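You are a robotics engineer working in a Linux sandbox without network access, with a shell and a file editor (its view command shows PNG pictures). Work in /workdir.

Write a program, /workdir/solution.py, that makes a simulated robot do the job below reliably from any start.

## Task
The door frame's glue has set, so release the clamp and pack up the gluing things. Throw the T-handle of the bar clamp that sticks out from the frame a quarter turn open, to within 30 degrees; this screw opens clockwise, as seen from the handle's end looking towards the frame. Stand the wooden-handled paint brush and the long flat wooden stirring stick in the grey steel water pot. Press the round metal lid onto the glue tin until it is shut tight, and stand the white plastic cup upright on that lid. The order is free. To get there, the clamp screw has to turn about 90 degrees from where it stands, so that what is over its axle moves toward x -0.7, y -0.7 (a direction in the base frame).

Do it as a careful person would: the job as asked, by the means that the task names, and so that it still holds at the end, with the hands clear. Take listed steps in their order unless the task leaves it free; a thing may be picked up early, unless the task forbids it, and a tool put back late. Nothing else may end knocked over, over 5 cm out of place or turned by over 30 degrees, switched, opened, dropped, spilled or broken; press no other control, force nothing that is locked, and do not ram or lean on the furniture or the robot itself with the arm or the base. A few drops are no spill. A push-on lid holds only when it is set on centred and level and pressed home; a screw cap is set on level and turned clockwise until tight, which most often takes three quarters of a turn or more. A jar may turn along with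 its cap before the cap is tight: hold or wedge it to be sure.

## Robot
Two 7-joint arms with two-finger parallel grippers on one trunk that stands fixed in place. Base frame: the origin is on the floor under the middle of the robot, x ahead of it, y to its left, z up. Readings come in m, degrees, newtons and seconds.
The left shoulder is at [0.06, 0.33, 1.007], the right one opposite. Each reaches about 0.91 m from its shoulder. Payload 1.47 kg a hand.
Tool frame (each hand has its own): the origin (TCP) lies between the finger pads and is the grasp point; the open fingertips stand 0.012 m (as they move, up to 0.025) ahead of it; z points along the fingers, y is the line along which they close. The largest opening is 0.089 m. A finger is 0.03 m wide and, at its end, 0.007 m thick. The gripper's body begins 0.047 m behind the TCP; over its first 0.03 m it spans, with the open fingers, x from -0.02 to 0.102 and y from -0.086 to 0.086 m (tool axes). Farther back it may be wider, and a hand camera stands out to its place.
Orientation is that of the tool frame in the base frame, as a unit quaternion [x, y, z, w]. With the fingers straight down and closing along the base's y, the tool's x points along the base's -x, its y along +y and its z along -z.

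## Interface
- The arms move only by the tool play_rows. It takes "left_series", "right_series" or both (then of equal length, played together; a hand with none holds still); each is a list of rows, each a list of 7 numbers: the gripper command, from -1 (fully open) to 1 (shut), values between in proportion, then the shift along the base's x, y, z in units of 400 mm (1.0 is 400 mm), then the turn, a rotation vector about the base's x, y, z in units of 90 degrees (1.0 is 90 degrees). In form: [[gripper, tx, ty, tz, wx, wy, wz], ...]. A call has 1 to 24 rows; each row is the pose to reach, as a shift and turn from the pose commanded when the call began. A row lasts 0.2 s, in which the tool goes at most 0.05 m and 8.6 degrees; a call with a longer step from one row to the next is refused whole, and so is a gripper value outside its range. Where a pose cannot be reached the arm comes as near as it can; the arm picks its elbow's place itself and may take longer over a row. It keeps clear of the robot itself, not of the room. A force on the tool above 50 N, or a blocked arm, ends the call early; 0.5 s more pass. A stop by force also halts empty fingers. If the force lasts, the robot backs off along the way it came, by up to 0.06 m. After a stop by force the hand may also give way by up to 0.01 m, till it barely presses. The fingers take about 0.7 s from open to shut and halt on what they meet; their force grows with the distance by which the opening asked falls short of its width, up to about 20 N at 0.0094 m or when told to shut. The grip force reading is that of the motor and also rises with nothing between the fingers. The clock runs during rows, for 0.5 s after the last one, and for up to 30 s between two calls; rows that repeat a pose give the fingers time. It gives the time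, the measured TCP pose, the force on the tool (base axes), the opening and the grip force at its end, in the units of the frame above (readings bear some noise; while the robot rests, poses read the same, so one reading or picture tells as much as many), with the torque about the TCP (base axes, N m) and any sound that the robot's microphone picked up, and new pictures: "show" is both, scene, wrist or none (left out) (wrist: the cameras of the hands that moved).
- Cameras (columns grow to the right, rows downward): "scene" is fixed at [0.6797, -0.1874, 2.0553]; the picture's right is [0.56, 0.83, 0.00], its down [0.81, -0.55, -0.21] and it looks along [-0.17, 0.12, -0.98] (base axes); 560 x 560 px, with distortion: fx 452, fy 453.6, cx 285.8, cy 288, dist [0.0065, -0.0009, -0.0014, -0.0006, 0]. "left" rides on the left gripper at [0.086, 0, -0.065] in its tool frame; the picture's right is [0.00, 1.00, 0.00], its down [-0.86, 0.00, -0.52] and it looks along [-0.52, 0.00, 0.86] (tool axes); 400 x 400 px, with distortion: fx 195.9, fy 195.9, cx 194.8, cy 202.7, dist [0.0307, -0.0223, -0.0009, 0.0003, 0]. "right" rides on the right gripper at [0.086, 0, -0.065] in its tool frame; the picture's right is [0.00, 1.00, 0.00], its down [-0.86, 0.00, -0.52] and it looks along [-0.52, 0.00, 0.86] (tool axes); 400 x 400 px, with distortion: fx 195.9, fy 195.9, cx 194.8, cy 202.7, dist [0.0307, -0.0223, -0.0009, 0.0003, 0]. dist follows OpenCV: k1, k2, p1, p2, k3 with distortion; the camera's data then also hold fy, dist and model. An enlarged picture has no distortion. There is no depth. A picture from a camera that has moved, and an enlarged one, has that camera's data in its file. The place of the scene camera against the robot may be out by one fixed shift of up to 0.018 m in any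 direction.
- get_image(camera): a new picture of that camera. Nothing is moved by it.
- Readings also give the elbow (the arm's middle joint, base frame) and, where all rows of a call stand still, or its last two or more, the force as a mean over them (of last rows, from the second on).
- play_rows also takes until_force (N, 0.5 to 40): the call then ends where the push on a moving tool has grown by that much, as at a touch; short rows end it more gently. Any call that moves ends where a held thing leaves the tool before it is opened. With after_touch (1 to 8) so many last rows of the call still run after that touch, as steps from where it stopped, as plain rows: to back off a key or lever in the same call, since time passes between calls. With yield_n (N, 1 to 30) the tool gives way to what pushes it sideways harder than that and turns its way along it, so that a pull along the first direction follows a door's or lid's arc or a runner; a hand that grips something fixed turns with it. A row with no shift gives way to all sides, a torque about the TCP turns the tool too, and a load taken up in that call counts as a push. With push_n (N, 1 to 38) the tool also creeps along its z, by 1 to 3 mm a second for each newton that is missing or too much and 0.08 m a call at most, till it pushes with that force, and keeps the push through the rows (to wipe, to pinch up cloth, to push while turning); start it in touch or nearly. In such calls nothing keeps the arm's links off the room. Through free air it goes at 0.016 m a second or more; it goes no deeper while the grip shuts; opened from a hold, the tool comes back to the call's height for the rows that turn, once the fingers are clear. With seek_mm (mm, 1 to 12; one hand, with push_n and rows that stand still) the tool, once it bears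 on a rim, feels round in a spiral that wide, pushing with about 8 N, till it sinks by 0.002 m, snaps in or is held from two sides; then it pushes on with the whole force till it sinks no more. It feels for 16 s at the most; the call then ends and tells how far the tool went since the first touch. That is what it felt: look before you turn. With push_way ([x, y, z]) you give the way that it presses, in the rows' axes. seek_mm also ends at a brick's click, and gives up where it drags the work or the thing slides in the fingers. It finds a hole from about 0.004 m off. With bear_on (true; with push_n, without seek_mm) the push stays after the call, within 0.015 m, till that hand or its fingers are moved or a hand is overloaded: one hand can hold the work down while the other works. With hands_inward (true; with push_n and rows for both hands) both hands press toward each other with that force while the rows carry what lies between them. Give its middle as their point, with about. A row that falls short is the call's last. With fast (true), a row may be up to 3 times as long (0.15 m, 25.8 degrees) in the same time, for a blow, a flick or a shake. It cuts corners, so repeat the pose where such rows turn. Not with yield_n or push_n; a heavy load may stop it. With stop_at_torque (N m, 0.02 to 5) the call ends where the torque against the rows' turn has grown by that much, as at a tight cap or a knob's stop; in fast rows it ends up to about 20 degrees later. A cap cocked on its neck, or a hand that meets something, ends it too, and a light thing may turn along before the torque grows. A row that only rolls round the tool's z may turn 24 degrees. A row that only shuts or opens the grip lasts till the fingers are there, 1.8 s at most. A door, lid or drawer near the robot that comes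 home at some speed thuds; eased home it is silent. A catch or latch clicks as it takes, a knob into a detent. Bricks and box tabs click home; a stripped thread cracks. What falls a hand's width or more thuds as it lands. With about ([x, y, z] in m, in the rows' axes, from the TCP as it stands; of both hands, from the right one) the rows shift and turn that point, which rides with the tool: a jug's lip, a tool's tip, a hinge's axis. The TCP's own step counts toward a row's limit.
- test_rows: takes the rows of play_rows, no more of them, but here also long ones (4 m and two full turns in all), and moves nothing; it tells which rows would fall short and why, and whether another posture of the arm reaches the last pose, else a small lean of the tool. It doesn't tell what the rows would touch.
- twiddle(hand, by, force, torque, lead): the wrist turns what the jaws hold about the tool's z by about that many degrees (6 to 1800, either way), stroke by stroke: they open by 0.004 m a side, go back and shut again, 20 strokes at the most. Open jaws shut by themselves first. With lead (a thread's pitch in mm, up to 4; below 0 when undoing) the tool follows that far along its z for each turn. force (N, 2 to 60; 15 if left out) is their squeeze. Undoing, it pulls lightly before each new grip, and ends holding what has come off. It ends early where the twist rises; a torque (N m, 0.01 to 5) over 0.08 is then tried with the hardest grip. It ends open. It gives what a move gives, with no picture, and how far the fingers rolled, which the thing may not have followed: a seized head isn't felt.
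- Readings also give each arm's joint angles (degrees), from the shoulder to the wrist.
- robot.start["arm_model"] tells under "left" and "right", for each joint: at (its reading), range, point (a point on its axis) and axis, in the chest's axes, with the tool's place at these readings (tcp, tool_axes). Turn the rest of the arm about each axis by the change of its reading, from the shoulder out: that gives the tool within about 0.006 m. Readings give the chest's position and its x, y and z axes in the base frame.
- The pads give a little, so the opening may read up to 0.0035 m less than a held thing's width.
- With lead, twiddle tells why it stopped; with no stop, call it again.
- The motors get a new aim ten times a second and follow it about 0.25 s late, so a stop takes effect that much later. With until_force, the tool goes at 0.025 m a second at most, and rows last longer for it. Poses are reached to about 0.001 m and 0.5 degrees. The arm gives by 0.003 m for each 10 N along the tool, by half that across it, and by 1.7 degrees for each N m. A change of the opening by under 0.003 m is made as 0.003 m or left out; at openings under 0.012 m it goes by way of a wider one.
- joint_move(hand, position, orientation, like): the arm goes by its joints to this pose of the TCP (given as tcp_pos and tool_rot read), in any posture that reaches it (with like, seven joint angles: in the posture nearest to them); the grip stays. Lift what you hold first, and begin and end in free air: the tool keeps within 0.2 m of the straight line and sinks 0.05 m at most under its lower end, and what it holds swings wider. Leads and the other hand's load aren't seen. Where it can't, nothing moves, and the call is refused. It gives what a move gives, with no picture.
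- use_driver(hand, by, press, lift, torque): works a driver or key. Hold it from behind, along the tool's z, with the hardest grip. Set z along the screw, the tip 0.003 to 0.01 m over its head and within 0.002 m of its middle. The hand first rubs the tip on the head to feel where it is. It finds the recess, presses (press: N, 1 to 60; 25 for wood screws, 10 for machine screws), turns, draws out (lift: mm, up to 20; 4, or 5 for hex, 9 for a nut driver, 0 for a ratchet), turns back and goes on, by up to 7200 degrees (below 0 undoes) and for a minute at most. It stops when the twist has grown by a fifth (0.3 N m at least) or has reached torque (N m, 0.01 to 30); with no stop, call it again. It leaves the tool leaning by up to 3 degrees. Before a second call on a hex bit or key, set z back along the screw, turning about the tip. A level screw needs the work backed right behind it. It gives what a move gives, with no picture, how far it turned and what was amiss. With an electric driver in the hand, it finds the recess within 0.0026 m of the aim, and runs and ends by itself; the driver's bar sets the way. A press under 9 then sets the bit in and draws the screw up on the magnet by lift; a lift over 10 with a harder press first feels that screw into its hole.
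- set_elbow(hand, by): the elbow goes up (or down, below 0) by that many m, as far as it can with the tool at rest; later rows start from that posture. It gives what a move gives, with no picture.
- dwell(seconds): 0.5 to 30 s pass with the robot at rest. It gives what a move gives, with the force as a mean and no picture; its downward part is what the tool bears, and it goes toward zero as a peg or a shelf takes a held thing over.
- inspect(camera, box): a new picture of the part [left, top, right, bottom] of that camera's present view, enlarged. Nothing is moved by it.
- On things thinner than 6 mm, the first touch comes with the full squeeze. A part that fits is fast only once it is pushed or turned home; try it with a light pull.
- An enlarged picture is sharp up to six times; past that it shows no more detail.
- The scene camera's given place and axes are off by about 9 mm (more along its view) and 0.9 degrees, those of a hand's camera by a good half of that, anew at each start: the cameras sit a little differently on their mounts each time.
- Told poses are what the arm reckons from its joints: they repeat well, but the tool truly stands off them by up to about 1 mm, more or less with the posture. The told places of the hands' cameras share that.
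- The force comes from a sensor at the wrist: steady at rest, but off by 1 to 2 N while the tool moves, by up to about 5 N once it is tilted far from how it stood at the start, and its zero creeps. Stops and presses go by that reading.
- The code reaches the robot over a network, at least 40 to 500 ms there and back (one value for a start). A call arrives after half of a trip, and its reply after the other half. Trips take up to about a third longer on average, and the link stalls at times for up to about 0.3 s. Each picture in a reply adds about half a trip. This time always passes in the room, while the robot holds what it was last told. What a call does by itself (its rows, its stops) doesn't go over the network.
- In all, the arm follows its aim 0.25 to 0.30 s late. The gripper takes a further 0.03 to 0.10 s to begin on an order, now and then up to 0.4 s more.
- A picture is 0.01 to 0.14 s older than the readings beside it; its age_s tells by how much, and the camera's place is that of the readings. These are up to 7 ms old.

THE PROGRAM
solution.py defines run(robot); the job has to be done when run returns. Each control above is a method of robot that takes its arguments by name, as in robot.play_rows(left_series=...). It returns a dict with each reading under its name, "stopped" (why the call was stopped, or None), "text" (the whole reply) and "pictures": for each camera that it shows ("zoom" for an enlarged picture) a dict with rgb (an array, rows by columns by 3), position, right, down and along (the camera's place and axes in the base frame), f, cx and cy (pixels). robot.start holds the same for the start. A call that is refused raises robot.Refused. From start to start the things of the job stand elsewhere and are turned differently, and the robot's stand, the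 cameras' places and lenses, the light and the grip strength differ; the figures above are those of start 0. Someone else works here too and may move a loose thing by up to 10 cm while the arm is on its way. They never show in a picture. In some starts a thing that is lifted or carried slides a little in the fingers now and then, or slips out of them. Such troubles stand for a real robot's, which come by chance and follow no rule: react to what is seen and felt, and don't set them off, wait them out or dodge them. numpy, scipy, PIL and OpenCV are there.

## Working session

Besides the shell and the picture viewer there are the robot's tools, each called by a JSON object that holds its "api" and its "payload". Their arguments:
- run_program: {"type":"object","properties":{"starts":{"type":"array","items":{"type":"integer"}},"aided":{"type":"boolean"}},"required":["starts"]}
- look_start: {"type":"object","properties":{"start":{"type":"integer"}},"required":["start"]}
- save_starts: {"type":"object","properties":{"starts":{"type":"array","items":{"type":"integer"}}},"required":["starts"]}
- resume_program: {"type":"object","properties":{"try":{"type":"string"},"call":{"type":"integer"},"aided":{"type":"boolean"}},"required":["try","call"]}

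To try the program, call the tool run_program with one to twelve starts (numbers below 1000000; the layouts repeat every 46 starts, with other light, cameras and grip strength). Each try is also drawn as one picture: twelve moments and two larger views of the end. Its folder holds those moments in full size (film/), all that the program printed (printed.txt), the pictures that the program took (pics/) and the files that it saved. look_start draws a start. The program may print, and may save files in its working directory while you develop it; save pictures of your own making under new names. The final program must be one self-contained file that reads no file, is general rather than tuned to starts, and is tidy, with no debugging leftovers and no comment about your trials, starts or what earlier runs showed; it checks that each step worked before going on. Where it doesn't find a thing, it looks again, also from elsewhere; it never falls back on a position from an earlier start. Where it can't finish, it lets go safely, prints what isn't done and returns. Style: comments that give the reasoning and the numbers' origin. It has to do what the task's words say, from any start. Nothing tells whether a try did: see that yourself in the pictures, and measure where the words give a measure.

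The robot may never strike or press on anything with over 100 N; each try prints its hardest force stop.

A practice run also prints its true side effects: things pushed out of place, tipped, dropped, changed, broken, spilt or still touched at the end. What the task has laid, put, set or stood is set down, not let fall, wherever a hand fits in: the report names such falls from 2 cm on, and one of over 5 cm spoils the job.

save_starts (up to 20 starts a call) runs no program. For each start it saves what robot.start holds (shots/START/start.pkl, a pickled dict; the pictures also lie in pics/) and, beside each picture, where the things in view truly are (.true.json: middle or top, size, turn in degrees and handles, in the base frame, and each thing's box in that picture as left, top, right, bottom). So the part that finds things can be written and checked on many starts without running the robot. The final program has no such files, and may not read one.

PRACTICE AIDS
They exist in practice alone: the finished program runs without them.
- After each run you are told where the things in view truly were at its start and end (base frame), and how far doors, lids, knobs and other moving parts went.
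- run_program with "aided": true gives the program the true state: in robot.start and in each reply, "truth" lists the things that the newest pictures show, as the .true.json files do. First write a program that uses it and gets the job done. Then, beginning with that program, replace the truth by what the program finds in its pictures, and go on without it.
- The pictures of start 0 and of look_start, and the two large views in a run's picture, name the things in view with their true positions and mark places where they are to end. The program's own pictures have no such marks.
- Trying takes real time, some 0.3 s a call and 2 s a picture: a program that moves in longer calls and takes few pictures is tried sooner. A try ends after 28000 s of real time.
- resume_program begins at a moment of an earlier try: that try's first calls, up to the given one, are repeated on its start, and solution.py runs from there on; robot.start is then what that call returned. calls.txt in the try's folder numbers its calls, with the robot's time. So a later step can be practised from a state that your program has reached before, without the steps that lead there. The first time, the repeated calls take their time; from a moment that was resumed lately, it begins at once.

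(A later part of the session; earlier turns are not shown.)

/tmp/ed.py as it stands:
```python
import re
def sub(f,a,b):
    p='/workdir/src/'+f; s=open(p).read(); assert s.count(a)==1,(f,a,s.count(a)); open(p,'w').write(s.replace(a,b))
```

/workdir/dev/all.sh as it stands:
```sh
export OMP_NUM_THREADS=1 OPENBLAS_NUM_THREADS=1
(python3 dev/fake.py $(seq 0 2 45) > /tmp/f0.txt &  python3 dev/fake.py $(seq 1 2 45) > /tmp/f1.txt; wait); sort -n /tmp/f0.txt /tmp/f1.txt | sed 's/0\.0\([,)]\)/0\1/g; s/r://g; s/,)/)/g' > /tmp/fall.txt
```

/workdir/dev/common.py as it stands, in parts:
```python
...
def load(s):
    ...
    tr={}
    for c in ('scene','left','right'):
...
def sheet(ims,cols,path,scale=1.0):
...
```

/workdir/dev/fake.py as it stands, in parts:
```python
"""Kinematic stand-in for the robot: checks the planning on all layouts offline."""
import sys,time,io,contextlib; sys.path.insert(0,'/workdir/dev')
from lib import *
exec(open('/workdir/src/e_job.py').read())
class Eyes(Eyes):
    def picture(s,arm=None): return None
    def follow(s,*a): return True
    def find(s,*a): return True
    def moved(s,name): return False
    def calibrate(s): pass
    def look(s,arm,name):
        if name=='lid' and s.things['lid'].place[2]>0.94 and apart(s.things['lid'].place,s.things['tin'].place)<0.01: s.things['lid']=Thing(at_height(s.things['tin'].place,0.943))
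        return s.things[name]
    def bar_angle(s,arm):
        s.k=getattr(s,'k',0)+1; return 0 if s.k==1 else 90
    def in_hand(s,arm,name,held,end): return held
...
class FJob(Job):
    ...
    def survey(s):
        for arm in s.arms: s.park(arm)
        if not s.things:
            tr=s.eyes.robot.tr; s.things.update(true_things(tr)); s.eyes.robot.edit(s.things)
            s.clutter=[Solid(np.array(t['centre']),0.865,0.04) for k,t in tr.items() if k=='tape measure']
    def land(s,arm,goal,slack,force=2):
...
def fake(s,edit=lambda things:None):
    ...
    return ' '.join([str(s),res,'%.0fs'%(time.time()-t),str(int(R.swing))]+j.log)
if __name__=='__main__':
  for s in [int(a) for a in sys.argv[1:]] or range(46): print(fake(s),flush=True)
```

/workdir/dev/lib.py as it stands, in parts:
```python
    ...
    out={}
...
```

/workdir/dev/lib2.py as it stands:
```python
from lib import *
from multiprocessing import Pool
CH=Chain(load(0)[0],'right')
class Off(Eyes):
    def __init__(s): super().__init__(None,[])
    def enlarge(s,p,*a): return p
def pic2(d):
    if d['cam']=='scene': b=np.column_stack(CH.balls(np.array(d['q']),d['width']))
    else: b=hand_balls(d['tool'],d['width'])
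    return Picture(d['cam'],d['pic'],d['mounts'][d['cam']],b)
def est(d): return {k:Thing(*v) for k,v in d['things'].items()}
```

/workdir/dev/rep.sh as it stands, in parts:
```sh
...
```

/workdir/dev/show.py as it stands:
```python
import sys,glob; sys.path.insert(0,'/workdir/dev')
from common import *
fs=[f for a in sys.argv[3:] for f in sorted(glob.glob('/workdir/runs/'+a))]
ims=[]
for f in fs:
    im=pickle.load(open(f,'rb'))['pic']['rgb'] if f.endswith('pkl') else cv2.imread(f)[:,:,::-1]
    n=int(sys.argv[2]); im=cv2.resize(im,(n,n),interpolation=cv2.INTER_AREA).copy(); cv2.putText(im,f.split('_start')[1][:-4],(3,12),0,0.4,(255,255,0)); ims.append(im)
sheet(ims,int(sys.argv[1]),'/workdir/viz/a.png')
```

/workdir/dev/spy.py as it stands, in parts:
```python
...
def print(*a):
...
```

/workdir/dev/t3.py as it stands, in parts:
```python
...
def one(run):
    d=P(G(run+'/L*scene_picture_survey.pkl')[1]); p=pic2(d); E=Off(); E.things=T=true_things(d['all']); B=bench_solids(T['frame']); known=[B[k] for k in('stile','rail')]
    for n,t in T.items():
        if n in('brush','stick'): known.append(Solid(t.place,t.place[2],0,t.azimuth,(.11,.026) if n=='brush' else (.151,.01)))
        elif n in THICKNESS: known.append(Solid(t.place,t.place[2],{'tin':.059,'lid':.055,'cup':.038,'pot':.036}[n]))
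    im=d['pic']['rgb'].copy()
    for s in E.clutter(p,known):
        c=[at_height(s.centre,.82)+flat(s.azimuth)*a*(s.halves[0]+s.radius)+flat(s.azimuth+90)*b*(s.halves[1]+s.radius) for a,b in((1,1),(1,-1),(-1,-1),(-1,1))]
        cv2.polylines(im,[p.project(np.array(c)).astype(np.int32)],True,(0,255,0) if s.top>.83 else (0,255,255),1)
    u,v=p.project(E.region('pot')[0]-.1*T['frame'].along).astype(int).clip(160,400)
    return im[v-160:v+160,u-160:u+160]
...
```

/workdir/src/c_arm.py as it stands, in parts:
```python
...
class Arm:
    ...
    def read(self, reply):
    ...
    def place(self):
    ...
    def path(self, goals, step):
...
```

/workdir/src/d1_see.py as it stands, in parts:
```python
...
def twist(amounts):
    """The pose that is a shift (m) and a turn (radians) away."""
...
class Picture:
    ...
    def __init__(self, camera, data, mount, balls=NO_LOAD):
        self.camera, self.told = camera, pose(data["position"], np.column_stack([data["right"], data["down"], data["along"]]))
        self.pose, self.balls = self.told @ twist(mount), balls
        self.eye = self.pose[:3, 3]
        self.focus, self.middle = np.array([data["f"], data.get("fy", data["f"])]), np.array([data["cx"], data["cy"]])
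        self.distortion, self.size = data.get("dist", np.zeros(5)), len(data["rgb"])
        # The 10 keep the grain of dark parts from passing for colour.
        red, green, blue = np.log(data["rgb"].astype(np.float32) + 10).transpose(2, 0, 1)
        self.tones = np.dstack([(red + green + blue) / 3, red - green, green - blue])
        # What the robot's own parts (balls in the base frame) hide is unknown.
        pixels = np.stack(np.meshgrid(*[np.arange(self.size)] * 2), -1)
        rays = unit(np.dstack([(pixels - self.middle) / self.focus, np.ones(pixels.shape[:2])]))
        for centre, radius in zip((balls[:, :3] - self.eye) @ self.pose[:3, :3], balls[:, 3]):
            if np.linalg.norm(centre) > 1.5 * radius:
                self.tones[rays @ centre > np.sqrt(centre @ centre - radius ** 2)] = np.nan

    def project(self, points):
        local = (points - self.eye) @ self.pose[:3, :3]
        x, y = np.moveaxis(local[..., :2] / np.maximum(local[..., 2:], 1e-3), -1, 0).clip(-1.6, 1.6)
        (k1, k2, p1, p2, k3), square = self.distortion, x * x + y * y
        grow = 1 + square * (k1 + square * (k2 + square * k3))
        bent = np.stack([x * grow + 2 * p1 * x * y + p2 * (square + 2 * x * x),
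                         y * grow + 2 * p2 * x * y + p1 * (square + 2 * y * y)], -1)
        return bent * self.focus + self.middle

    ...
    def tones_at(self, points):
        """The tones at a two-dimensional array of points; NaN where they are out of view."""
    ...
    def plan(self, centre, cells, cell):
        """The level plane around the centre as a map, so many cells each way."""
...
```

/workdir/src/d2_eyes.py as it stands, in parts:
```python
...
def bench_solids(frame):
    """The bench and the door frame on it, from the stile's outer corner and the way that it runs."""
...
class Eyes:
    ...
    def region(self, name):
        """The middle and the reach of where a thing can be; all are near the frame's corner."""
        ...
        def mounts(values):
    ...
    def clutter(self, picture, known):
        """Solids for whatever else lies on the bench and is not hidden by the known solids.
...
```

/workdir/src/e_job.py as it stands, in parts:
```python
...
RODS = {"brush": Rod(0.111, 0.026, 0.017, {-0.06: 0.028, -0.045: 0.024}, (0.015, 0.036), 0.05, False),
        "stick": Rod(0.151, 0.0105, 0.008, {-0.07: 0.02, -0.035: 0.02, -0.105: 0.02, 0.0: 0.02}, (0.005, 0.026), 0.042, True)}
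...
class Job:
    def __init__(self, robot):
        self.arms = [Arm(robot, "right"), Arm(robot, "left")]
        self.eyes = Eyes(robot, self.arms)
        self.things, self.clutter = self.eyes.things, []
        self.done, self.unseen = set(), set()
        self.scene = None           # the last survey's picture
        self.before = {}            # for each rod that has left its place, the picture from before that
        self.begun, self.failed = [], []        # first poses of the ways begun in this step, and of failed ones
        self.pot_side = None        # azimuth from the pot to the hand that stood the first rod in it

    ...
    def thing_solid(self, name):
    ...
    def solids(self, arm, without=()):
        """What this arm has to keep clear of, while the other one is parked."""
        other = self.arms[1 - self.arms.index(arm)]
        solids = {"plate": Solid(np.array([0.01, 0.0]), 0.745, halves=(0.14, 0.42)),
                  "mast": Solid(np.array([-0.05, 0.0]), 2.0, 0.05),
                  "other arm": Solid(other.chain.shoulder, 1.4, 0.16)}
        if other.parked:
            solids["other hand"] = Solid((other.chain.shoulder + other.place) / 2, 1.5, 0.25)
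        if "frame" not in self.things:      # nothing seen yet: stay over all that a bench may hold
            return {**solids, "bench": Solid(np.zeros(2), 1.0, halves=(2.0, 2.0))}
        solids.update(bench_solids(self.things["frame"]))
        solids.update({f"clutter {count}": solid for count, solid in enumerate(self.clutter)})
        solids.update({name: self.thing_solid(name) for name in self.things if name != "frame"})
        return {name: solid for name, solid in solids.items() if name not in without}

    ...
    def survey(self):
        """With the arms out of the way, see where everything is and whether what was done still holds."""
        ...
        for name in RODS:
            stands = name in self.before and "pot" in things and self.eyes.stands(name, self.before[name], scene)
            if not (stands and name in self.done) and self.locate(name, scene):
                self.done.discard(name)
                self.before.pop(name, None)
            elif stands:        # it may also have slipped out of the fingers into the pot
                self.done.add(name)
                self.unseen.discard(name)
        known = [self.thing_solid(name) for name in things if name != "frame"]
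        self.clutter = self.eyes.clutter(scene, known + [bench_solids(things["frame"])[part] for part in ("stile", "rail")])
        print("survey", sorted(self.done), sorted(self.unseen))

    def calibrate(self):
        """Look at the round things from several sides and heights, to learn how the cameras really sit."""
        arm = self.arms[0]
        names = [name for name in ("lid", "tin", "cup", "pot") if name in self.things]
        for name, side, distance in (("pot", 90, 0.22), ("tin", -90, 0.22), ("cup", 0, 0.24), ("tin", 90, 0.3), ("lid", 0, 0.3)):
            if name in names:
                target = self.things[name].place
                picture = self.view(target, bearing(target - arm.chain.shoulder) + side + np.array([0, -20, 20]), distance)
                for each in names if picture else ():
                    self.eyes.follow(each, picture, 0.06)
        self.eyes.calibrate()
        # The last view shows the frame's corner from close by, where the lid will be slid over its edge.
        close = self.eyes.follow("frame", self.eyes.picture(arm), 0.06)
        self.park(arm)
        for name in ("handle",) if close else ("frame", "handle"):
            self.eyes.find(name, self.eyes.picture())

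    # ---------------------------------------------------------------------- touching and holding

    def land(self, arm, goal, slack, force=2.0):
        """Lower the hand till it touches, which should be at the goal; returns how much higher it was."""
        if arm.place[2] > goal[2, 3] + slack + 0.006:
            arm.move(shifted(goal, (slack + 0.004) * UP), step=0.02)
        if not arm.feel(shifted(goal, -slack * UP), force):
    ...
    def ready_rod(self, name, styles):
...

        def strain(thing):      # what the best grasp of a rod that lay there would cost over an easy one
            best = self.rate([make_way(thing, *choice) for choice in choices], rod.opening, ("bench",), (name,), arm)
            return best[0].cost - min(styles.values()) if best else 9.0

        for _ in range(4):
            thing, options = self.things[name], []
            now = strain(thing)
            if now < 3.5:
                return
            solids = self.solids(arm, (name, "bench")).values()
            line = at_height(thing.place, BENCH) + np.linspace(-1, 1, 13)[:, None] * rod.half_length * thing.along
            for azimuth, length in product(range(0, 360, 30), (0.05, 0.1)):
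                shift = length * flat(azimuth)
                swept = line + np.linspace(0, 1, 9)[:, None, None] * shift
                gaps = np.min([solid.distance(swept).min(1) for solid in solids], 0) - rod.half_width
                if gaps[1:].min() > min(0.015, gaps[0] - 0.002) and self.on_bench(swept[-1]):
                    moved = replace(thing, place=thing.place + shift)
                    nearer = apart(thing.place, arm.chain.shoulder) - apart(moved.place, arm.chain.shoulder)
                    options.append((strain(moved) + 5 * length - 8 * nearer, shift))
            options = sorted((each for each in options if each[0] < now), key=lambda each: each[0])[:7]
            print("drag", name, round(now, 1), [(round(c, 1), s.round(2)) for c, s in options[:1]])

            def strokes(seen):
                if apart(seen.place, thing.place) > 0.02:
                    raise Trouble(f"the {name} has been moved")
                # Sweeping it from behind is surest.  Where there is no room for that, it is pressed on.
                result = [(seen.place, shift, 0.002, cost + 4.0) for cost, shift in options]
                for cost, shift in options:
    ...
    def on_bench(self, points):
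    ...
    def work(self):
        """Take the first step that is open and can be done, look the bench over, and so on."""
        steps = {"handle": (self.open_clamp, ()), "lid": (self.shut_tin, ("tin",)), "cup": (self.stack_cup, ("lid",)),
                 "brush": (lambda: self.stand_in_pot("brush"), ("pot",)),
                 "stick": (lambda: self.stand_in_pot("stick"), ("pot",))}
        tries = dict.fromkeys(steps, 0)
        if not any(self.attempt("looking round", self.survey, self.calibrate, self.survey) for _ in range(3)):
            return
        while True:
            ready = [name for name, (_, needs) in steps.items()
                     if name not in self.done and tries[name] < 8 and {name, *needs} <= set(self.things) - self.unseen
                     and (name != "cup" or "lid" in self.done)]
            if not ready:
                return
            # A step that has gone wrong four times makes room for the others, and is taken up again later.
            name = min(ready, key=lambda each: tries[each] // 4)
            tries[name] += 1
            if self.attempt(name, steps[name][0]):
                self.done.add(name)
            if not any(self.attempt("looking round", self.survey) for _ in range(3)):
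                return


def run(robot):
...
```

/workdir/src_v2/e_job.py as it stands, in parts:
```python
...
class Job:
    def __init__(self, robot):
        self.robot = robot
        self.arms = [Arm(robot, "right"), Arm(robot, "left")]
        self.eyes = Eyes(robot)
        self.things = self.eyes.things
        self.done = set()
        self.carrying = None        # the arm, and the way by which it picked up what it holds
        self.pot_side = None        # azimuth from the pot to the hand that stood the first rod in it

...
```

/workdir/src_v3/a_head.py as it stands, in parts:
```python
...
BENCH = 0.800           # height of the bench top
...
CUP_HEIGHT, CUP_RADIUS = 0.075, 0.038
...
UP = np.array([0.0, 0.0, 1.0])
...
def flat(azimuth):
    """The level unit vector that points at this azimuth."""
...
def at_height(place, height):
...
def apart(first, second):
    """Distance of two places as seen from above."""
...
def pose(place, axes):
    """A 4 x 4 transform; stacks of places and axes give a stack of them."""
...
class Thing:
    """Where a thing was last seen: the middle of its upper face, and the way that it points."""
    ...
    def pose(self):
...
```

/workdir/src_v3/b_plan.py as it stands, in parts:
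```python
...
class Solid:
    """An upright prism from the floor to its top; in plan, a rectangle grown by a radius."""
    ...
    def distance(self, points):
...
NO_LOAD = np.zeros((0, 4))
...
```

```bash
cd /workdir; bash dev/rep.sh 023 | grep -v "held .* changed\|joint_move REFUSED"
```

```text
== 023_start169 288 403.1 h-1/f9 h-3/f17  b-4.0 b92.0  lid3
stroke stick (7, -105, 30) [-0.09 -0.05 0. ] -0.002 2.1
 #204(203) MOVED stirring stick [ 0.821 -0.483 0.804] -> [ 0.735 -0.498 0.804] rel [-0.031 0.009 0.015] -> [-0.033 -0.03 0.017] tilt 0 yaw 85.0 w 0.0205
 #263(262) MOVED stirring stick [ 0.715 -0.478 0.914] -> [ 0.445 -0.299 1.101] rel [0.048 0. 0.06 ] -> [0.05 0.003 0.059] tilt 91 yaw 157.0 w 0.0191
    #196 right stick err 5.9 -3.1 0.0 az -0.3 s 0.82 WRONG
== 023_start170 288 342.9 h-5/f18 h-1/f18  b2.0 b86.0  lid2
stroke stick (4, 90, 30) [-0.06 -0.09 0. ] -0.002 3.5
 #202(201) MOVED stirring stick [ 0.813 -0.444 0.804] -> [ 0.748 -0.486 0.804] rel [-0.028 0.004 0.013] -> [-0.021 -0.043 0.019] tilt 0 yaw -79.0 w 0.0195
    #190 scene stick err -7.8 -0.5 0.0 az 0.3 s 0.74 WRONG
== 023_start171 273 316.8 h-6/f1 h-2/f17  b2.0 b92.0  lid3
 #154 play_rows ['stopped in row 6 (right hand): the held thing left the tool']
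== 023_start172 298 363.1 h-3/f1 h0/f30  b8.0 b92.0  lid2
stroke brush (6, 105, 15) [0.03 0.04 0. ] -0.002 7.8
 #187(186) MOVED paint brush [ 0.15 -0.71 0.808] -> [ 0.178 -0.69 0.808] rel [-0.042 -0.012 0.009] -> [-0.033 -0.035 0.014] tilt 0 yaw 80.0 w 0.0195
stroke brush (4, -90, 45) [-0.06 0.09 0. ] -0.002 6.9
 #201(200) MOVED paint brush [ 0.176 -0.69 0.808] -> [ 0.138 -0.652 0.808] rel [-0.037 0.002 -0.003] -> [-0.019 0.047 0.017] tilt 0 yaw 138.0 w 0.0195
stroke brush (0, 75, 0) [-0.09 0.05 0. ] 0.002 8.2
 #217(216) MOVED paint brush [ 0.139 -0.652 0.808] -> [ 0.066 -0.614 0.808] rel [-0.001 -0. 0.033] -> [-0.005 -0.019 0.032] tilt 1 yaw 141.0 w 0.0195
 #217(216) MOVED tape measure [-0.03 -0.58 0.833] -> [-0.054 -0.565 0.833] rel [0.1 0.153 0.008] -> [0.067 0.089 0.007] tilt 0 yaw 59.0 w 0.0195
 #273(272) MOVED stirring stick [ 0.278 -0.929 0.844] -> [ 0.278 -0.929 0.911] rel [ 0.053 -0.001 0.059] -> [ 0.052 -0.001 0.062] tilt 2 yaw 34.0 w 0.0187
== 023_start173 253 379.1 h-3/f14 h1/f18  b2.0 b92.0  lid2
== 023_start175 272 372.5 h-3/f9 h1/f27  b-10.0 b86.0  lid3
 #207 test_rows ['right hand would fall short: row 12 (row 12: the arm is stretched; short by 0.022 m and 305.0 degrees; another posture of the arm reaches the last pose)
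== 023_start176 257 410.7 h-3/f12 h-13/f19  b2.0 b86.0  lid2
 #244(243) MOVED stirring stick [ 0.492 -0.418 0.999] -> [ 0.492 -0.424 0.955] rel [ 0.05 -0. 0.057] -> [ 0.051 -0. 0.054] tilt 89 yaw -78.0 w 0.0203
== 023_start177 264 317.6 h-7/f10 h-5/f16  b2.0 b92.0  lid2
 #193(192) MOVED paint brush [ 0.411 -0.362 1.06 ] -> [ 0.382 -0.311 1.046] rel [ 0.045 -0. 0.05 ] -> [ 0.041 -0.001 0.047] tilt 90 yaw -12.0 w 0.028
 #220 play_rows ['stopped in row 6 (right hand): the held thing left the tool']
stick: right arm: stopped in row 6 (right hand): the held thing left the tool
 #244(243) MOVED stirring stick [ 0.692 -0.433 0.914] -> [ 0.562 -0.357 1.025] rel [0.064 0.001 0.041] -> [ 0.063 -0. 0.046] tilt 42 yaw 141.0 w 0.0189
== 023_start179 300 374.0 h-3/f16 h-1/f17  b2.0 b92.0  lid2
 #152 play_rows ['stopped in row 6 (right hand): the held thing left the tool']
 #169(168) MOVED glue cup [ 0.806 -0.195 0.838] -> [ 0.754 -0.168 0.838] rel [-0.018 0.001 0.155] -> [-0.062 -0.029 0.064] tilt 0 yaw -47.0 w 0.0884
 #171(170) MOVED glue cup [ 0.752 -0.167 0.838] -> [ 0.734 -0.158 0.838] rel [-0.063 -0.03 0.062] -> [-0.078 -0.037 0.114] tilt 0 yaw -47.0 w 0.0884
cup: the cup is not where it was
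== 023_start181 270 312.1 h-2/f2 h-0/f17  b2.0 b92.0  lid3
 #155 play_rows ['stopped in row 7 (right hand): the held thing left the tool']
== 023_start182 254 334.6 h-3/f0 h-4/f25  b2.0 b86.0  lid2
 #142 play_rows ['stopped in row 7 (right hand): the held thing left the tool']
    #43 right frame err 12.5 0.9 0.0 az -0.2 s 0.84 WRONG
== 023_start183 301 419.3 h-2/f0 h24/f16  b2.0 b86.0  lid2
stroke brush (7, 105, 0) [-0.1 0.01 0. ] -0.002 2.8
 #188(187) MOVED paint brush [ 0.716 -0.281 0.808] -> [ 0.679 -0.264 0.808] rel [-0.05 -0.013 0.018] -> [-0.004 -0.064 0.02 ] tilt 0 yaw -175.0 w 0.02
stroke brush (4, 105, 0) [ 0. -0.06 0. ] -0.002 8.3
 #199(198) MOVED paint brush [ 0.679 -0.264 0.808] -> [ 0.685 -0.313 0.808] rel [0.042 0.012 0.018] -> [0.037 0.004 0.02 ] tilt 0 yaw -154.0 w 0.02
 #255 play_rows ['heard: thud', 'stopped in row 5 (right hand): the held thing left the tool']
 #255(254) MOVED stirring stick [ 0.732 -0.518 0.914] -> [ 0.692 -0.458 0.804] rel [ 0.05 -0.001 0.059] -> [-0.03 -0.026 0.194] tilt 0 yaw 26.0 w 0.0
stick: right arm: stopped in row 5 (right hand): the held thing left the tool
 #280(279) MOVED stirring stick [ 0.642 -0.506 1.136] -> [ 0.563 -0.498 1.216] rel [0.036 0. 0.022] -> [0.039 0. 0.022] tilt 78 yaw 119.0 w 0.0195
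```

```bash
cd /workdir; grep -h "^drag" runs/02[23]_*/log.txt | awk '{print $2,$3}' | sort | uniq -c | tr '\n' ';'; ls runs/023_start172/L*picture_survey* runs/023_start172/L*view*; python3 dev/show.py 3 520 '023_start172/L1[67]*picture_survey*' '023_start172/L0[1-4]*picture_view*'
```

```text
      1 brush 3.6;      2 brush 3.9;      1 brush 4.1;      1 brush 5.0;      1 brush 5.5;      3 brush 9.0;      1 stick 4.7;      3 stick 9.0;runs/023_start172/L005_scene_picture_survey.pkl
runs/023_start172/L014_right_picture_view.pkl
runs/023_start172/L022_right_picture_view.pkl
runs/023_start172/L027_right_picture_view.pkl
runs/023_start172/L031_right_picture_view.pkl
runs/023_start172/L037_right_picture_view.pkl
runs/023_start172/L046_scene_picture_survey.pkl
runs/023_start172/L071_scene_picture_survey.pkl
runs/023_start172/L144_scene_picture_survey.pkl
runs/023_start172/L173_scene_picture_survey.pkl
runs/023_start172/L253_scene_picture_survey.pkl
runs/023_start172/L294_scene_picture_survey.pkl
```

View /workdir/viz/a.png

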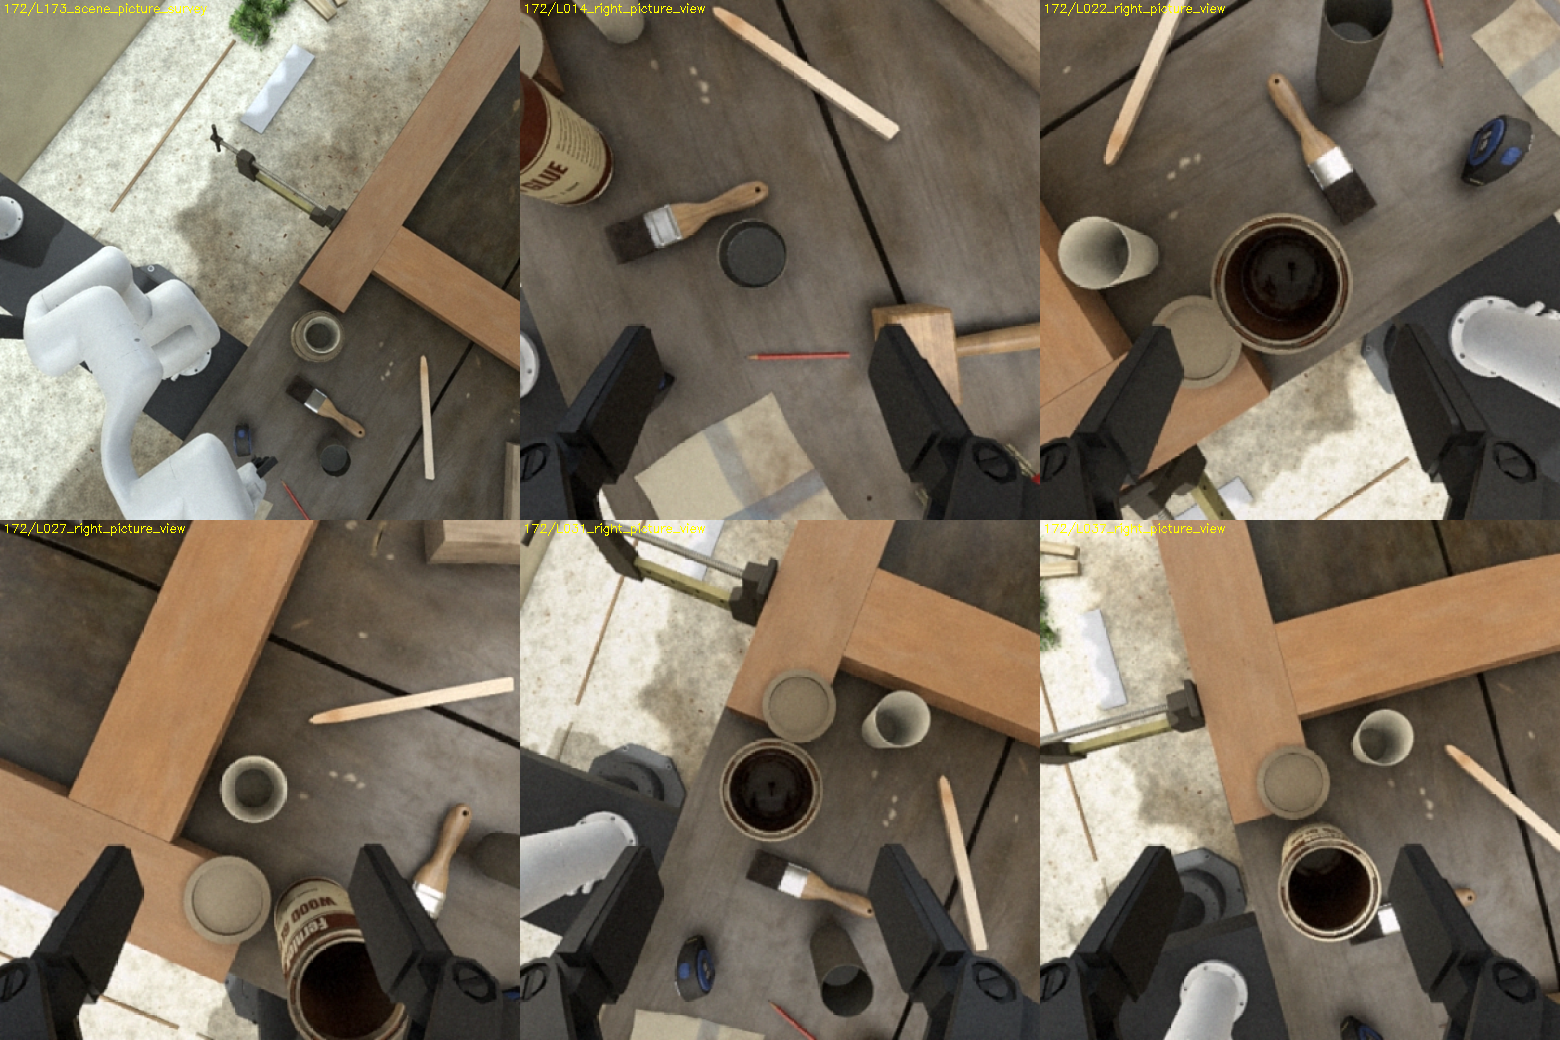

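```bash
cd /workdir; cat > /tmp/t1.py <<'E'
import sys; sys.path.insert(0,'/workdir/dev')
from lib2 import *
exec(open('/workdir/src/e_job.py').read())
def one(run):
    sv=G(run+'/L*scene_picture_survey.pkl'); d=P(sv[2]); scene=pic2(d); n2=sv[1].split('/L')[1][:3]
    j=Job.__new__(Job); j.things=est(d); j.done=set(); E=Off(); E.things=j.things
    known=[j.thing_solid(n) for n in j.things if n!='frame']+[bench_solids(j.things['frame'])[p] for p in('stile','rail')]
    base=E.clutter(scene,known); extra=[]
    for f in G(run+'/L*right_picture_view.pkl'):
        if f.split('/L')[1][:3]>n2: break
        v=P(f); v['mounts']=d['mounts']; p=pic2(v)
        extra+=[s for s in E.clutter(p,known) if np.isnan(scene.tones_at(s.centre[None,None])).any()]
    c=E.region('pot')[0]; pl=scene.plan(c+.02*UP,140,.004)
    im=np.nan_to_num(np.exp(pl[...,0])-10,nan=30).clip(0,255).astype(np.uint8); im=cv2.resize(np.dstack([im]*3),None,fx=1.2,fy=1.2)
    for ss,col in((base,(0,255,0)),(extra,(255,60,60))):
        for s in ss:
            b=cv2.boxPoints((tuple(((s.centre-c)[:2]/.004+140)*1.2),tuple((np.array(s.halves)+s.radius)*2/.004*1.2),s.azimuth)); cv2.polylines(im,[b.astype(int)],True,col,1)
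    cv2.putText(im,run[4:],(3,12),0,0.4,(255,255,0)); return im,len(base),len(extra)
runs=[r.split('/')[-1] for r in G('02[23]_*')]
with Pool(2) as pool: R=pool.map(one,runs)
print([(r[9:],a,b) for r,(im,a,b) in zip(runs,R)])
sheet([r[0] for r in R[:20]],5,'/workdir/viz/a.png')
E
OMP_NUM_THREADS=1 python3 /tmp/t1.py
```

```text
[('105', 5, 2), ('107', 3, 2), ('109', 9, 1), ('111', 9, 0), ('161', 5, 0), ('162', 6, 1), ('163', 8, 2), ('164', 8, 0), ('165', 7, 2), ('166', 8, 0), ('167', 8, 2), ('168', 9, 4), ('169', 8, 0), ('170', 10, 0), ('171', 5, 1), ('172', 1, 11), ('173', 6, 1), ('175', 5, 3), ('176', 7, 1), ('177', 8, 0), ('179', 6, 0), ('181', 8, 0), ('182', 7, 1), ('183', 4, 5)]
```

View /workdir/viz/a.png

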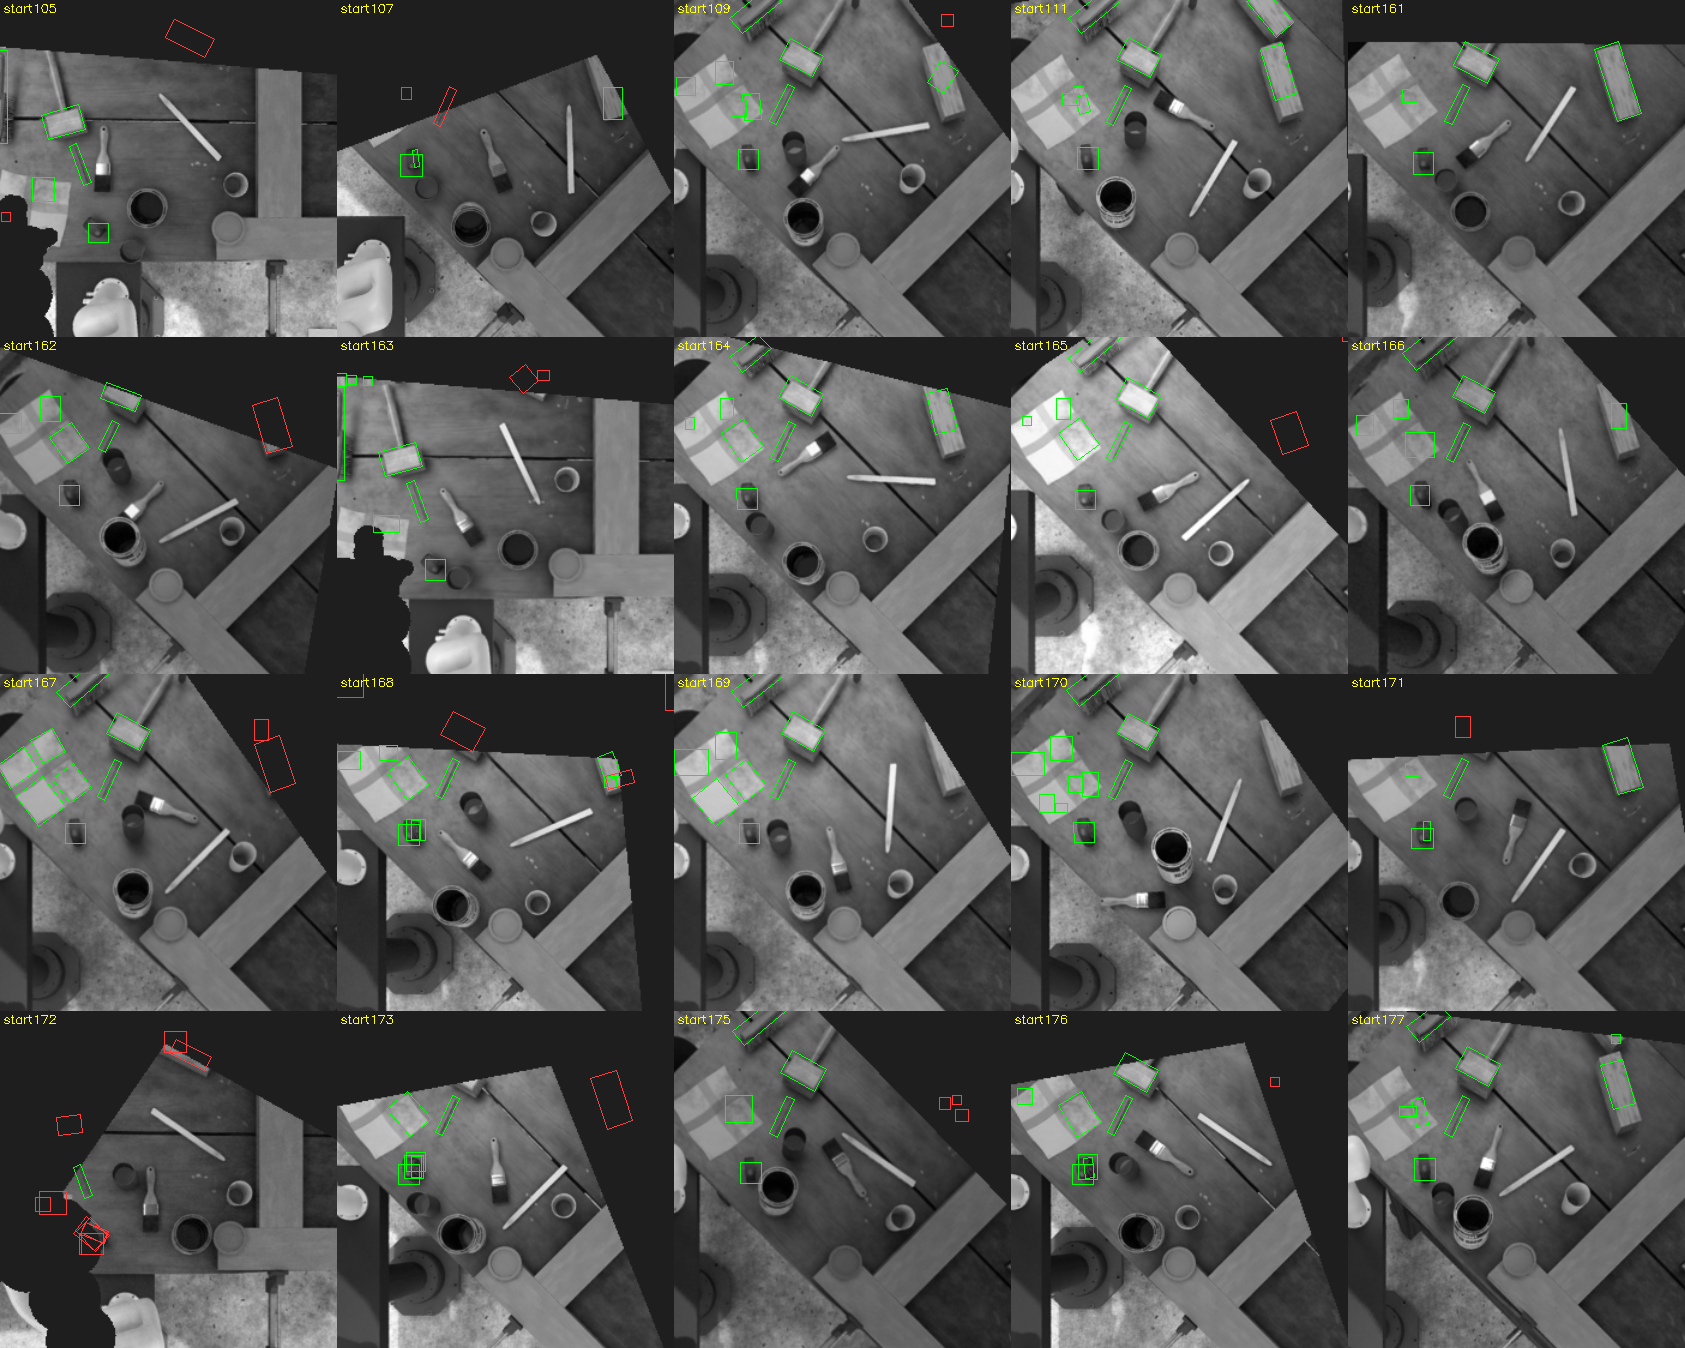

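```bash
cd /workdir; cat > /tmp/e4.py <<'E'
exec(open('/tmp/ed.py').read())
sub('e_job.py','''        self.things, self.clutter = self.eyes.things, []
''','''        self.things = self.eyes.things
        self.clutter, self.hidden_clutter = [], []      # as the scene camera sees it, and where that is blind
''')
sub('e_job.py','''enumerate(self.clutter)})''','''enumerate(self.clutter + self.hidden_clutter)})''')
sub('e_job.py','''        known = [self.thing_solid(name) for name in things if name != "frame"]
        self.clutter = self.eyes.clutter(scene, known + [bench_solids(things["frame"])[part] for part in ("stile", "rail")])
        print("survey", sorted(self.done), sorted(self.unseen))
''','''        self.clutter = self.clutter_in(scene)
        print("survey", sorted(self.done), sorted(self.unseen))

    def clutter_in(self, picture):
        frame = bench_solids(self.things["frame"])
        known = [self.thing_solid(name) for name in self.things if name != "frame"]
        return self.eyes.clutter(picture, known + [frame["stile"], frame["rail"]])
''')
sub('e_job.py','''        """Look at the round things from several sides and heights, to learn how the cameras really sit."""
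        arm = self.arms[0]
''','''        """Look at the round things from several sides and heights, to learn how the cameras really sit.

        These views also show the clutter that lies where the scene camera is blind.
        """
        arm, views = self.arms[0], []
''')
sub('e_job.py','''                for each in names if picture else ():
                    self.eyes.follow(each, picture, 0.06)
''','''                if picture:
                    views.append(picture)
                    for each in names:
                        self.eyes.follow(each, picture, 0.06)
''')
sub('e_job.py','''            self.eyes.find(name, self.eyes.picture())

''','''            self.eyes.find(name, self.eyes.picture())
        self.survey()
        for picture in views:
            picture.set_right(self.eyes.mounts[arm.side])
            self.hidden_clutter += [solid for solid in self.clutter_in(picture)
                                    if np.isnan(self.scene.tones_at(solid.centre[None, None])).any()]

''')
sub('e_job.py','''self.survey, self.calibrate, self.survey)''','''self.survey, self.calibrate)''')
sub('d1_see.py','''        self.pose, self.balls = self.told @ twist(mount), balls
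        self.eye = self.pose[:3, 3]
''','''        self.balls = balls
        self.set_right(mount)
''')
sub('d1_see.py','''    def project(self, points):''','''    def set_right(self, mount):
        self.pose = self.told @ twist(mount)
        self.eye = self.pose[:3, 3]

    def project(self, points):''')
sub('e_job.py','''            if now < 3.5:''','''            if now < 4.5:''')
sub('e_job.py','''                gaps = np.min([solid.distance(swept).min(1) for solid in solids], 0) - rod.half_width
                if gaps[1:].min() > min(0.015, gaps[0] - 0.002) and self.on_bench(swept[-1]):
                    moved = replace(thing, place=thing.place + shift)
                    nearer = apart(thing.place, arm.chain.shoulder) - apart(moved.place, arm.chain.shoulder)
                    options.append((strain(moved) + 5 * length - 8 * nearer, shift))
''','''                gaps = np.array([solid.distance(swept).min(1) for solid in solids]) - rod.half_width
                if gaps.min() > min(0.015, gaps[:, 0].min() - 0.002) and self.on_bench(swept[-1]):
                    moved = replace(thing, place=thing.place + shift)
                    nearer = apart(thing.place, arm.chain.shoulder) - apart(moved.place, arm.chain.shoulder)
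                    # A pushed rod may also turn, which swings its ends by up to 5 cm.
                    closing = (gaps[:, 0].clip(max=0.05) - gaps.min(1)).max()
                    options.append((strain(moved) + 5 * length - 8 * nearer + 40 * max(closing, 0.0), shift))
''')
E
python3 /tmp/e4.py
python3 - <<'E'
s=open('/workdir/dev/fake.py').read()
s=s.replace("""    def calibrate(s):
        super().calibrate(); s.log=['cal%d'%len(s.log)]""","""    def calibrate(s): s.log=[]""")
s=s.replace("""            s.clutter=[Solid(np.array(t['centre']),0.865,0.04) for k,t in tr.items() if k=='tape measure']""","""            fr=s.things['frame']; at=lambda a,b: fr.place+a*fr.along+b*fr.across
            s.clutter=[Solid(at(*CL[0]),0.865,0.04),Solid(at(*CL[1]),0.81,0.007,fr.azimuth+70,(0.06,0.004)),Solid(at(*CL[2]),0.865,0.007,fr.azimuth+165,(0.06,0.035))]""")
s=s.replace("class Eyes(Eyes):","CL=[(-0.41,-0.08),(-0.463,-0.287),(-0.575,-0.425)]\nclass Eyes(Eyes):",1)
open('/workdir/dev/fake.py','w').write(s)
E
cat > /tmp/t1.py <<'E'
import sys; sys.path.insert(0,'/workdir/dev')
from lib2 import *
exec(open('/workdir/src/e_job.py').read())
for run in ('022_start163','022_start164'):
    d=P(G(run+'/L*scene_picture_survey.pkl')[2]); j=Job.__new__(Job); j.things=est(d); j.done=set(); j.eyes=Off(); j.eyes.things=j.things; fr=j.things['frame']
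    for s in j.clutter_in(pic2(d)): print(run,round((s.centre-fr.place)@fr.along,3),round((s.centre-fr.place)@fr.across,3),round(s.azimuth-fr.azimuth),s.halves,s.radius,s.top)
E
python3 /tmp/t1.py
```

```text
022_start163 -0.566 -0.236 90 [0.022 0.036] 0.007 0.865
022_start163 -0.518 -0.452 74 [0.034 0.056] 0.007 0.865
022_start163 -0.626 -0.711 90 [0.008 0.008] 0.007 0.865
022_start163 -0.682 -0.715 90 [0.008 0.01 ] 0.007 0.865
022_start163 -0.718 -0.715 90 [0.014 0.012] 0.007 0.865
022_start163 -0.402 -0.084 90 [0.004 0.004] 0.03 0.865
022_start163 -0.462 -0.312 70 [0.061 0.006] 0.007 0.81
022_start163 -0.722 -0.535 90 [0.148 0.01 ] 0.007 0.81
022_start164 -0.557 -0.217 10 [0.05  0.038] 0.007 0.865
022_start164 -0.721 -0.132 45 [0.012 0.008] 0.007 0.865
022_start164 -0.668 -0.253 45 [0.028 0.014] 0.007 0.865
022_start164 -0.157 -0.755 32 [0.062 0.03 ] 0.007 0.865
022_start164 -0.524 -0.46 -16 [0.056 0.035] 0.007 0.865
022_start164 -0.407 -0.09 45 [0.004 0.004] 0.03 0.865
022_start164 -0.459 -0.31 -20 [0.006 0.061] 0.007 0.81
022_start164 -0.745 -0.443 5 [0.026 0.055] 0.007 0.81
```

```bash
cd /workdir; sed -i 's/^CL=.*/CL=[(-0.405,-0.087),(-0.461,-0.311),(-0.52,-0.456)]/' dev/fake.py; bash dev/all.sh; grep -c " ok " /tmp/fall.txt; grep -v " ok " /tmp/fall.txt; grep DRAG /tmp/fall.txt | sed 's/ ok.*,35,[-0-9]*) / /; s/ ok.*,[2456][0-9],[-0-9]*) \(brush\|DRAG\)/ \1/' | cut -c1-170
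```

```text
46
4 DRAG-stick 3.9(6,-105,30) brush 2.9(1,-0.06,15) 0.6(80) stick 2.5(-1,-0.04,15) 0.7(80)
5 DRAG-stick 2.5(7,-90,30) brush 2.3(1,-0.06,30) 0.6(240) stick 2.4(-1,-0.04,15) 0.5(240)
6 DRAG-stick 3.3(7,75,30) brush 3.7(1,-0.06,15) 0.5(280) stick 1.3(1,-0.07,30) 0.5(280)
7 DRAG-stick 12.2(7,-75,55) brush 3.2(1,-0.06,15) 1.5(120) stick DRAG-stick 3.8(8,-90,30) 2.4(1,-0.07,15) 0.6(120)
8 brush DRAG-brush 10.9(2,105,0) 4.6(1,-0.04,15) 0.4(300) stick 1.0(-1,-0.07,30) 0.4(300)
9 DRAG-stick 7.1(0,105,15) brush 0.8(1,-0.06,30) 0.4(240) stick 1.1(-1,-0.07,30) 0.5(240)
12 brush DRAG-brush 5.3(5,-105,15) 2.2(1,-0.06,15) 0.6(260) stick 1.9(-1,-0.07,15) 0.8(245)
16 DRAG-stick 8.8(9,-75,30) brush 2.4(1,-0.04,15) 0.6(220) stick 3.1(-1,-0.07,30) 0.5(220)
20 brush DRAG-brush 5.3(1,-105,0) 4.9(1,-0.04,0) 1.4(100) stick 2.8(-1,-0.04,0) 0.7(100)
22 brush DRAG-brush 6.2(6,-105,15) 5.0(1,-0.06,0) 3.1(180) stick 2.1(1,-0.07,15) 1.2(195)
24 brush 1.9(1,-0.06,30) 0.4(60) stick DRAG-stick 3.3(9,-105,15) 2.3(-1,-0.07,15) 0.5(60)
28 DRAG-stick 2.7(7,90,30) brush 0.8(1,-0.06,30) 0.5(280) stick 1.7(1,-0.07,15) 0.5(280)
31 DRAG-stick 2.0(7,-105,30) brush 0.8(1,-0.06,30) 0.4(100) stick 1.2(-1,-0.07,30) 0.6(100)
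32 DRAG-stick 3.7(4,90,30) brush 1.2(1,-0.06,30) 0.6(140) stick 4.1(1,-0.07,15) 1.1(125)
34 brush DRAG-brush 8.7(6,105,15) 4.1(1,-0.04,15) 0.5(0) stick 1.0(-1,-0.07,30) 0.4(0)
36 DRAG-stick brush 1.0(1,-0.06,30) 0.3(120) stick DRAG-stick 2.1(6,-105,30) 1.0(-1,-0.07,30) 0.7(120)
40 brush DRAG-brush 5.6(6,-105,0) DRAG-brush 5.2(1,-0.06,0) 1.7(120) stick 2.4(1,-0.07,0) 0.9(120)
```

```bash
cd /workdir; sed -i 's/key=lambda each: each\[0\])\[:7\]/key=lambda each: each[0])[:12]/' src/e_job.py; cat > dev/mc.py <<'E'
"""Offline planning with a thing being moved at the first close look at it."""
from fake import *
import fake as F, builtins
def trial(k):
    s=k%46; rng=np.random.default_rng(k); name=['cup','brush','stick'][k//46%3]; st,tr=load(s)
    class R: start=st; expect=0.007; swing=0
    R.tr=tr; R.edit=lambda t:None; j=FJob(R); j.log=[]; info=[]; troubles=[]
    look=j.eyes.look
    def mlook(arm,n):
        if n==name and not info:
            th=j.things[n]; others=[v for q,v in j.solids(arm,(n,'bench')).items()]
            for _ in range(200):
                new=Thing(th.place+rng.uniform(.05,.1)*flat(rng.uniform(0,360)),th.azimuth)
                pts=at_height(new.place,BENCH)+(np.linspace(-1,1,13)[:,None]*RODS[n].half_length*new.along if n in RODS else np.zeros((1,3)))
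                r=RODS[n].half_width if n in RODS else CUP_RADIUS
                if min(o.distance(pts).min() for o in others)>r+0.015 and j.on_bench(pts+r*j.things['frame'].across): j.things[n]=new; break
            info.append('%s %.2f->%.2f'%(n,apart(th.place,arm.chain.shoulder),apart(j.things[n].place,arm.chain.shoulder)))
        return look(arm,n)
    j.eyes.look=mlook
    def attempt(n,*acts):
        if len(troubles)>3: return False
        try:
            for a in acts: a()
            return True
        except Trouble as e: troubles.append(n+':'+str(e)[:30]); j.failed+=j.begun[-1:]; j.arms[0].taken=None; j.arms[0].load=NO_LOAD; return False
    j.attempt=attempt
    with contextlib.redirect_stdout(io.StringIO()): j.work()
    return '%d L%d %s %s %s %s'%(k,s,'ok' if len(j.done)==5 else 'FAIL',info,troubles[:2],' '.join(x for x in j.log[-6:]).replace('r:',''))
if __name__=='__main__':
    from multiprocessing import Pool
    ks=range(int(sys.argv[1]),int(sys.argv[2])) if sys.argv[1]!='k' else [int(a) for a in sys.argv[2:]]
    with Pool(2) as p:
        for r in p.imap(trial,ks): print(r,flush=True)
E
cd dev; nproc; OMP_NUM_THREADS=1 OPENBLAS_NUM_THREADS=1 timeout 570 python3 mc.py 0 138 > /tmp/mc.txt; wc -l /tmp/mc.txt; grep -c " ok " /tmp/mc.txt; grep FAIL /tmp/mc.txt | cut -c1-200
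```

```text
2
138 /tmp/mc.txt
135
5 L5 FAIL ['cup 0.85->0.89'] ['cup:no way within reach', 'cup:no way within reach'] 0.5(0.0,20,0.0) 0.0(0.0,20,0.0) 0.5(0.03,) 0.3(0.0,140,0.0) 0.0(140,) 2.1(0.0,45,0.0)
32 L32 FAIL ['cup 0.76->0.71'] ['cup:no way within reach', 'cup:no way within reach'] 0.7(0.0,20,15) 0.3(0.0,20,15) 0.6(0.03,) 0.4(0.0,320,0.0) 0.0(320,) 1.2(0.0,35,0.0)
108 L16 FAIL ['stick 0.73->0.70'] ['brush:the stick has been moved', 'stick:no way within reach'] stick DRAG-stick stick DRAG-stick stick DRAG-stick
```

```bash
cd /workdir/dev; cat > /tmp/t2.py <<'E'
import sys; sys.path.insert(0,'/workdir/dev')
import mc; from mc import *
J=[]
_i=FJob.__init__
def init(s,r): _i(s,r); J.append(s)
FJob.__init__=init
ims=[]
for k in map(int,sys.argv[1:]):
    print(trial(k)); j=J[-1]; arm=j.arms[0]
    xs=np.arange(-0.1,1.1,0.0025); g=np.stack(np.meshgrid(xs,0.2-(xs+0.1),0.0),-1)[:,:,0]; im=np.zeros(g.shape[:2]+(3,),np.uint8)
    for n,s in sorted(j.solids(arm).items(),key=lambda e:e[1].top): im[s.distance(g)==0]=np.clip([(s.top-0.75)*900,60+100*(n in RODS),60+150*(n=='cup')],0,255)
    ims.append(im); print({n:(t.place.round(3),round(t.azimuth)) for n,t in j.things.items() if n not in('handle','lid')},j.done,j.pot_side)
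sheet(ims,3,'/workdir/viz/a.png')
E
python3 /tmp/t2.py 5 32 108 | cut -c1-420
```

```text
5 L5 FAIL ['cup 0.85->0.89'] ['cup:no way within reach', 'cup:no way within reach'] 0.5(0.0,20,0.0) 0.0(0.0,20,0.0) 0.5(0.03,) 0.3(0.0,140,0.0) 0.0(140,) 2.1(0.0,45,0.0)
{'frame': (array([ 0.57 , -0.102,  0.843]), 45), 'brush': (array([ 0.573, -0.431,  0.817]), 135), 'pot': (array([ 0.649, -0.379,  0.895]), 0), 'tin': (array([ 0.534, -0.219,  0.938]), 0), 'stick': (array([ 0.781, -0.605,  0.808]), 77), 'cup': (array([ 0.943, -0.443,  0.875]), 0)} {'handle', 'lid'} None
32 L32 FAIL ['cup 0.76->0.71'] ['cup:no way within reach', 'cup:no way within reach'] 0.7(0.0,20,15) 0.3(0.0,20,15) 0.6(0.03,) 0.4(0.0,320,0.0) 0.0(320,) 1.2(0.0,35,0.0)
{'frame': (array([ 0.57 , -0.031,  0.843]), 45), 'brush': (array([ 0.503, -0.173,  0.817]), -2), 'pot': (array([ 0.514, -0.418,  0.895]), 0), 'tin': (array([ 0.65 , -0.284,  0.938]), 0), 'stick': (array([ 0.813, -0.444,  0.808]), -69), 'cup': (array([ 0.76 , -0.218,  0.875]), 0)} {'handle', 'lid'} None
108 L16 FAIL ['stick 0.73->0.70'] ['brush:the stick has been moved', 'stick:no way within reach'] stick DRAG-stick stick DRAG-stick stick DRAG-stick
{'frame': (array([ 0.605, -0.066,  0.843]), 45), 'brush': (array([ 0.463, -0.484,  0.895]), 220), 'pot': (array([ 0.463, -0.484,  0.895]), 0), 'tin': (array([ 0.631, -0.326,  0.938]), 0), 'stick': (array([ 0.759, -0.295,  0.808]), 135), 'cup': (array([ 0.631, -0.326,  1.017]), 0)} {'handle', 'cup', 'brush', 'lid'} 220
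```

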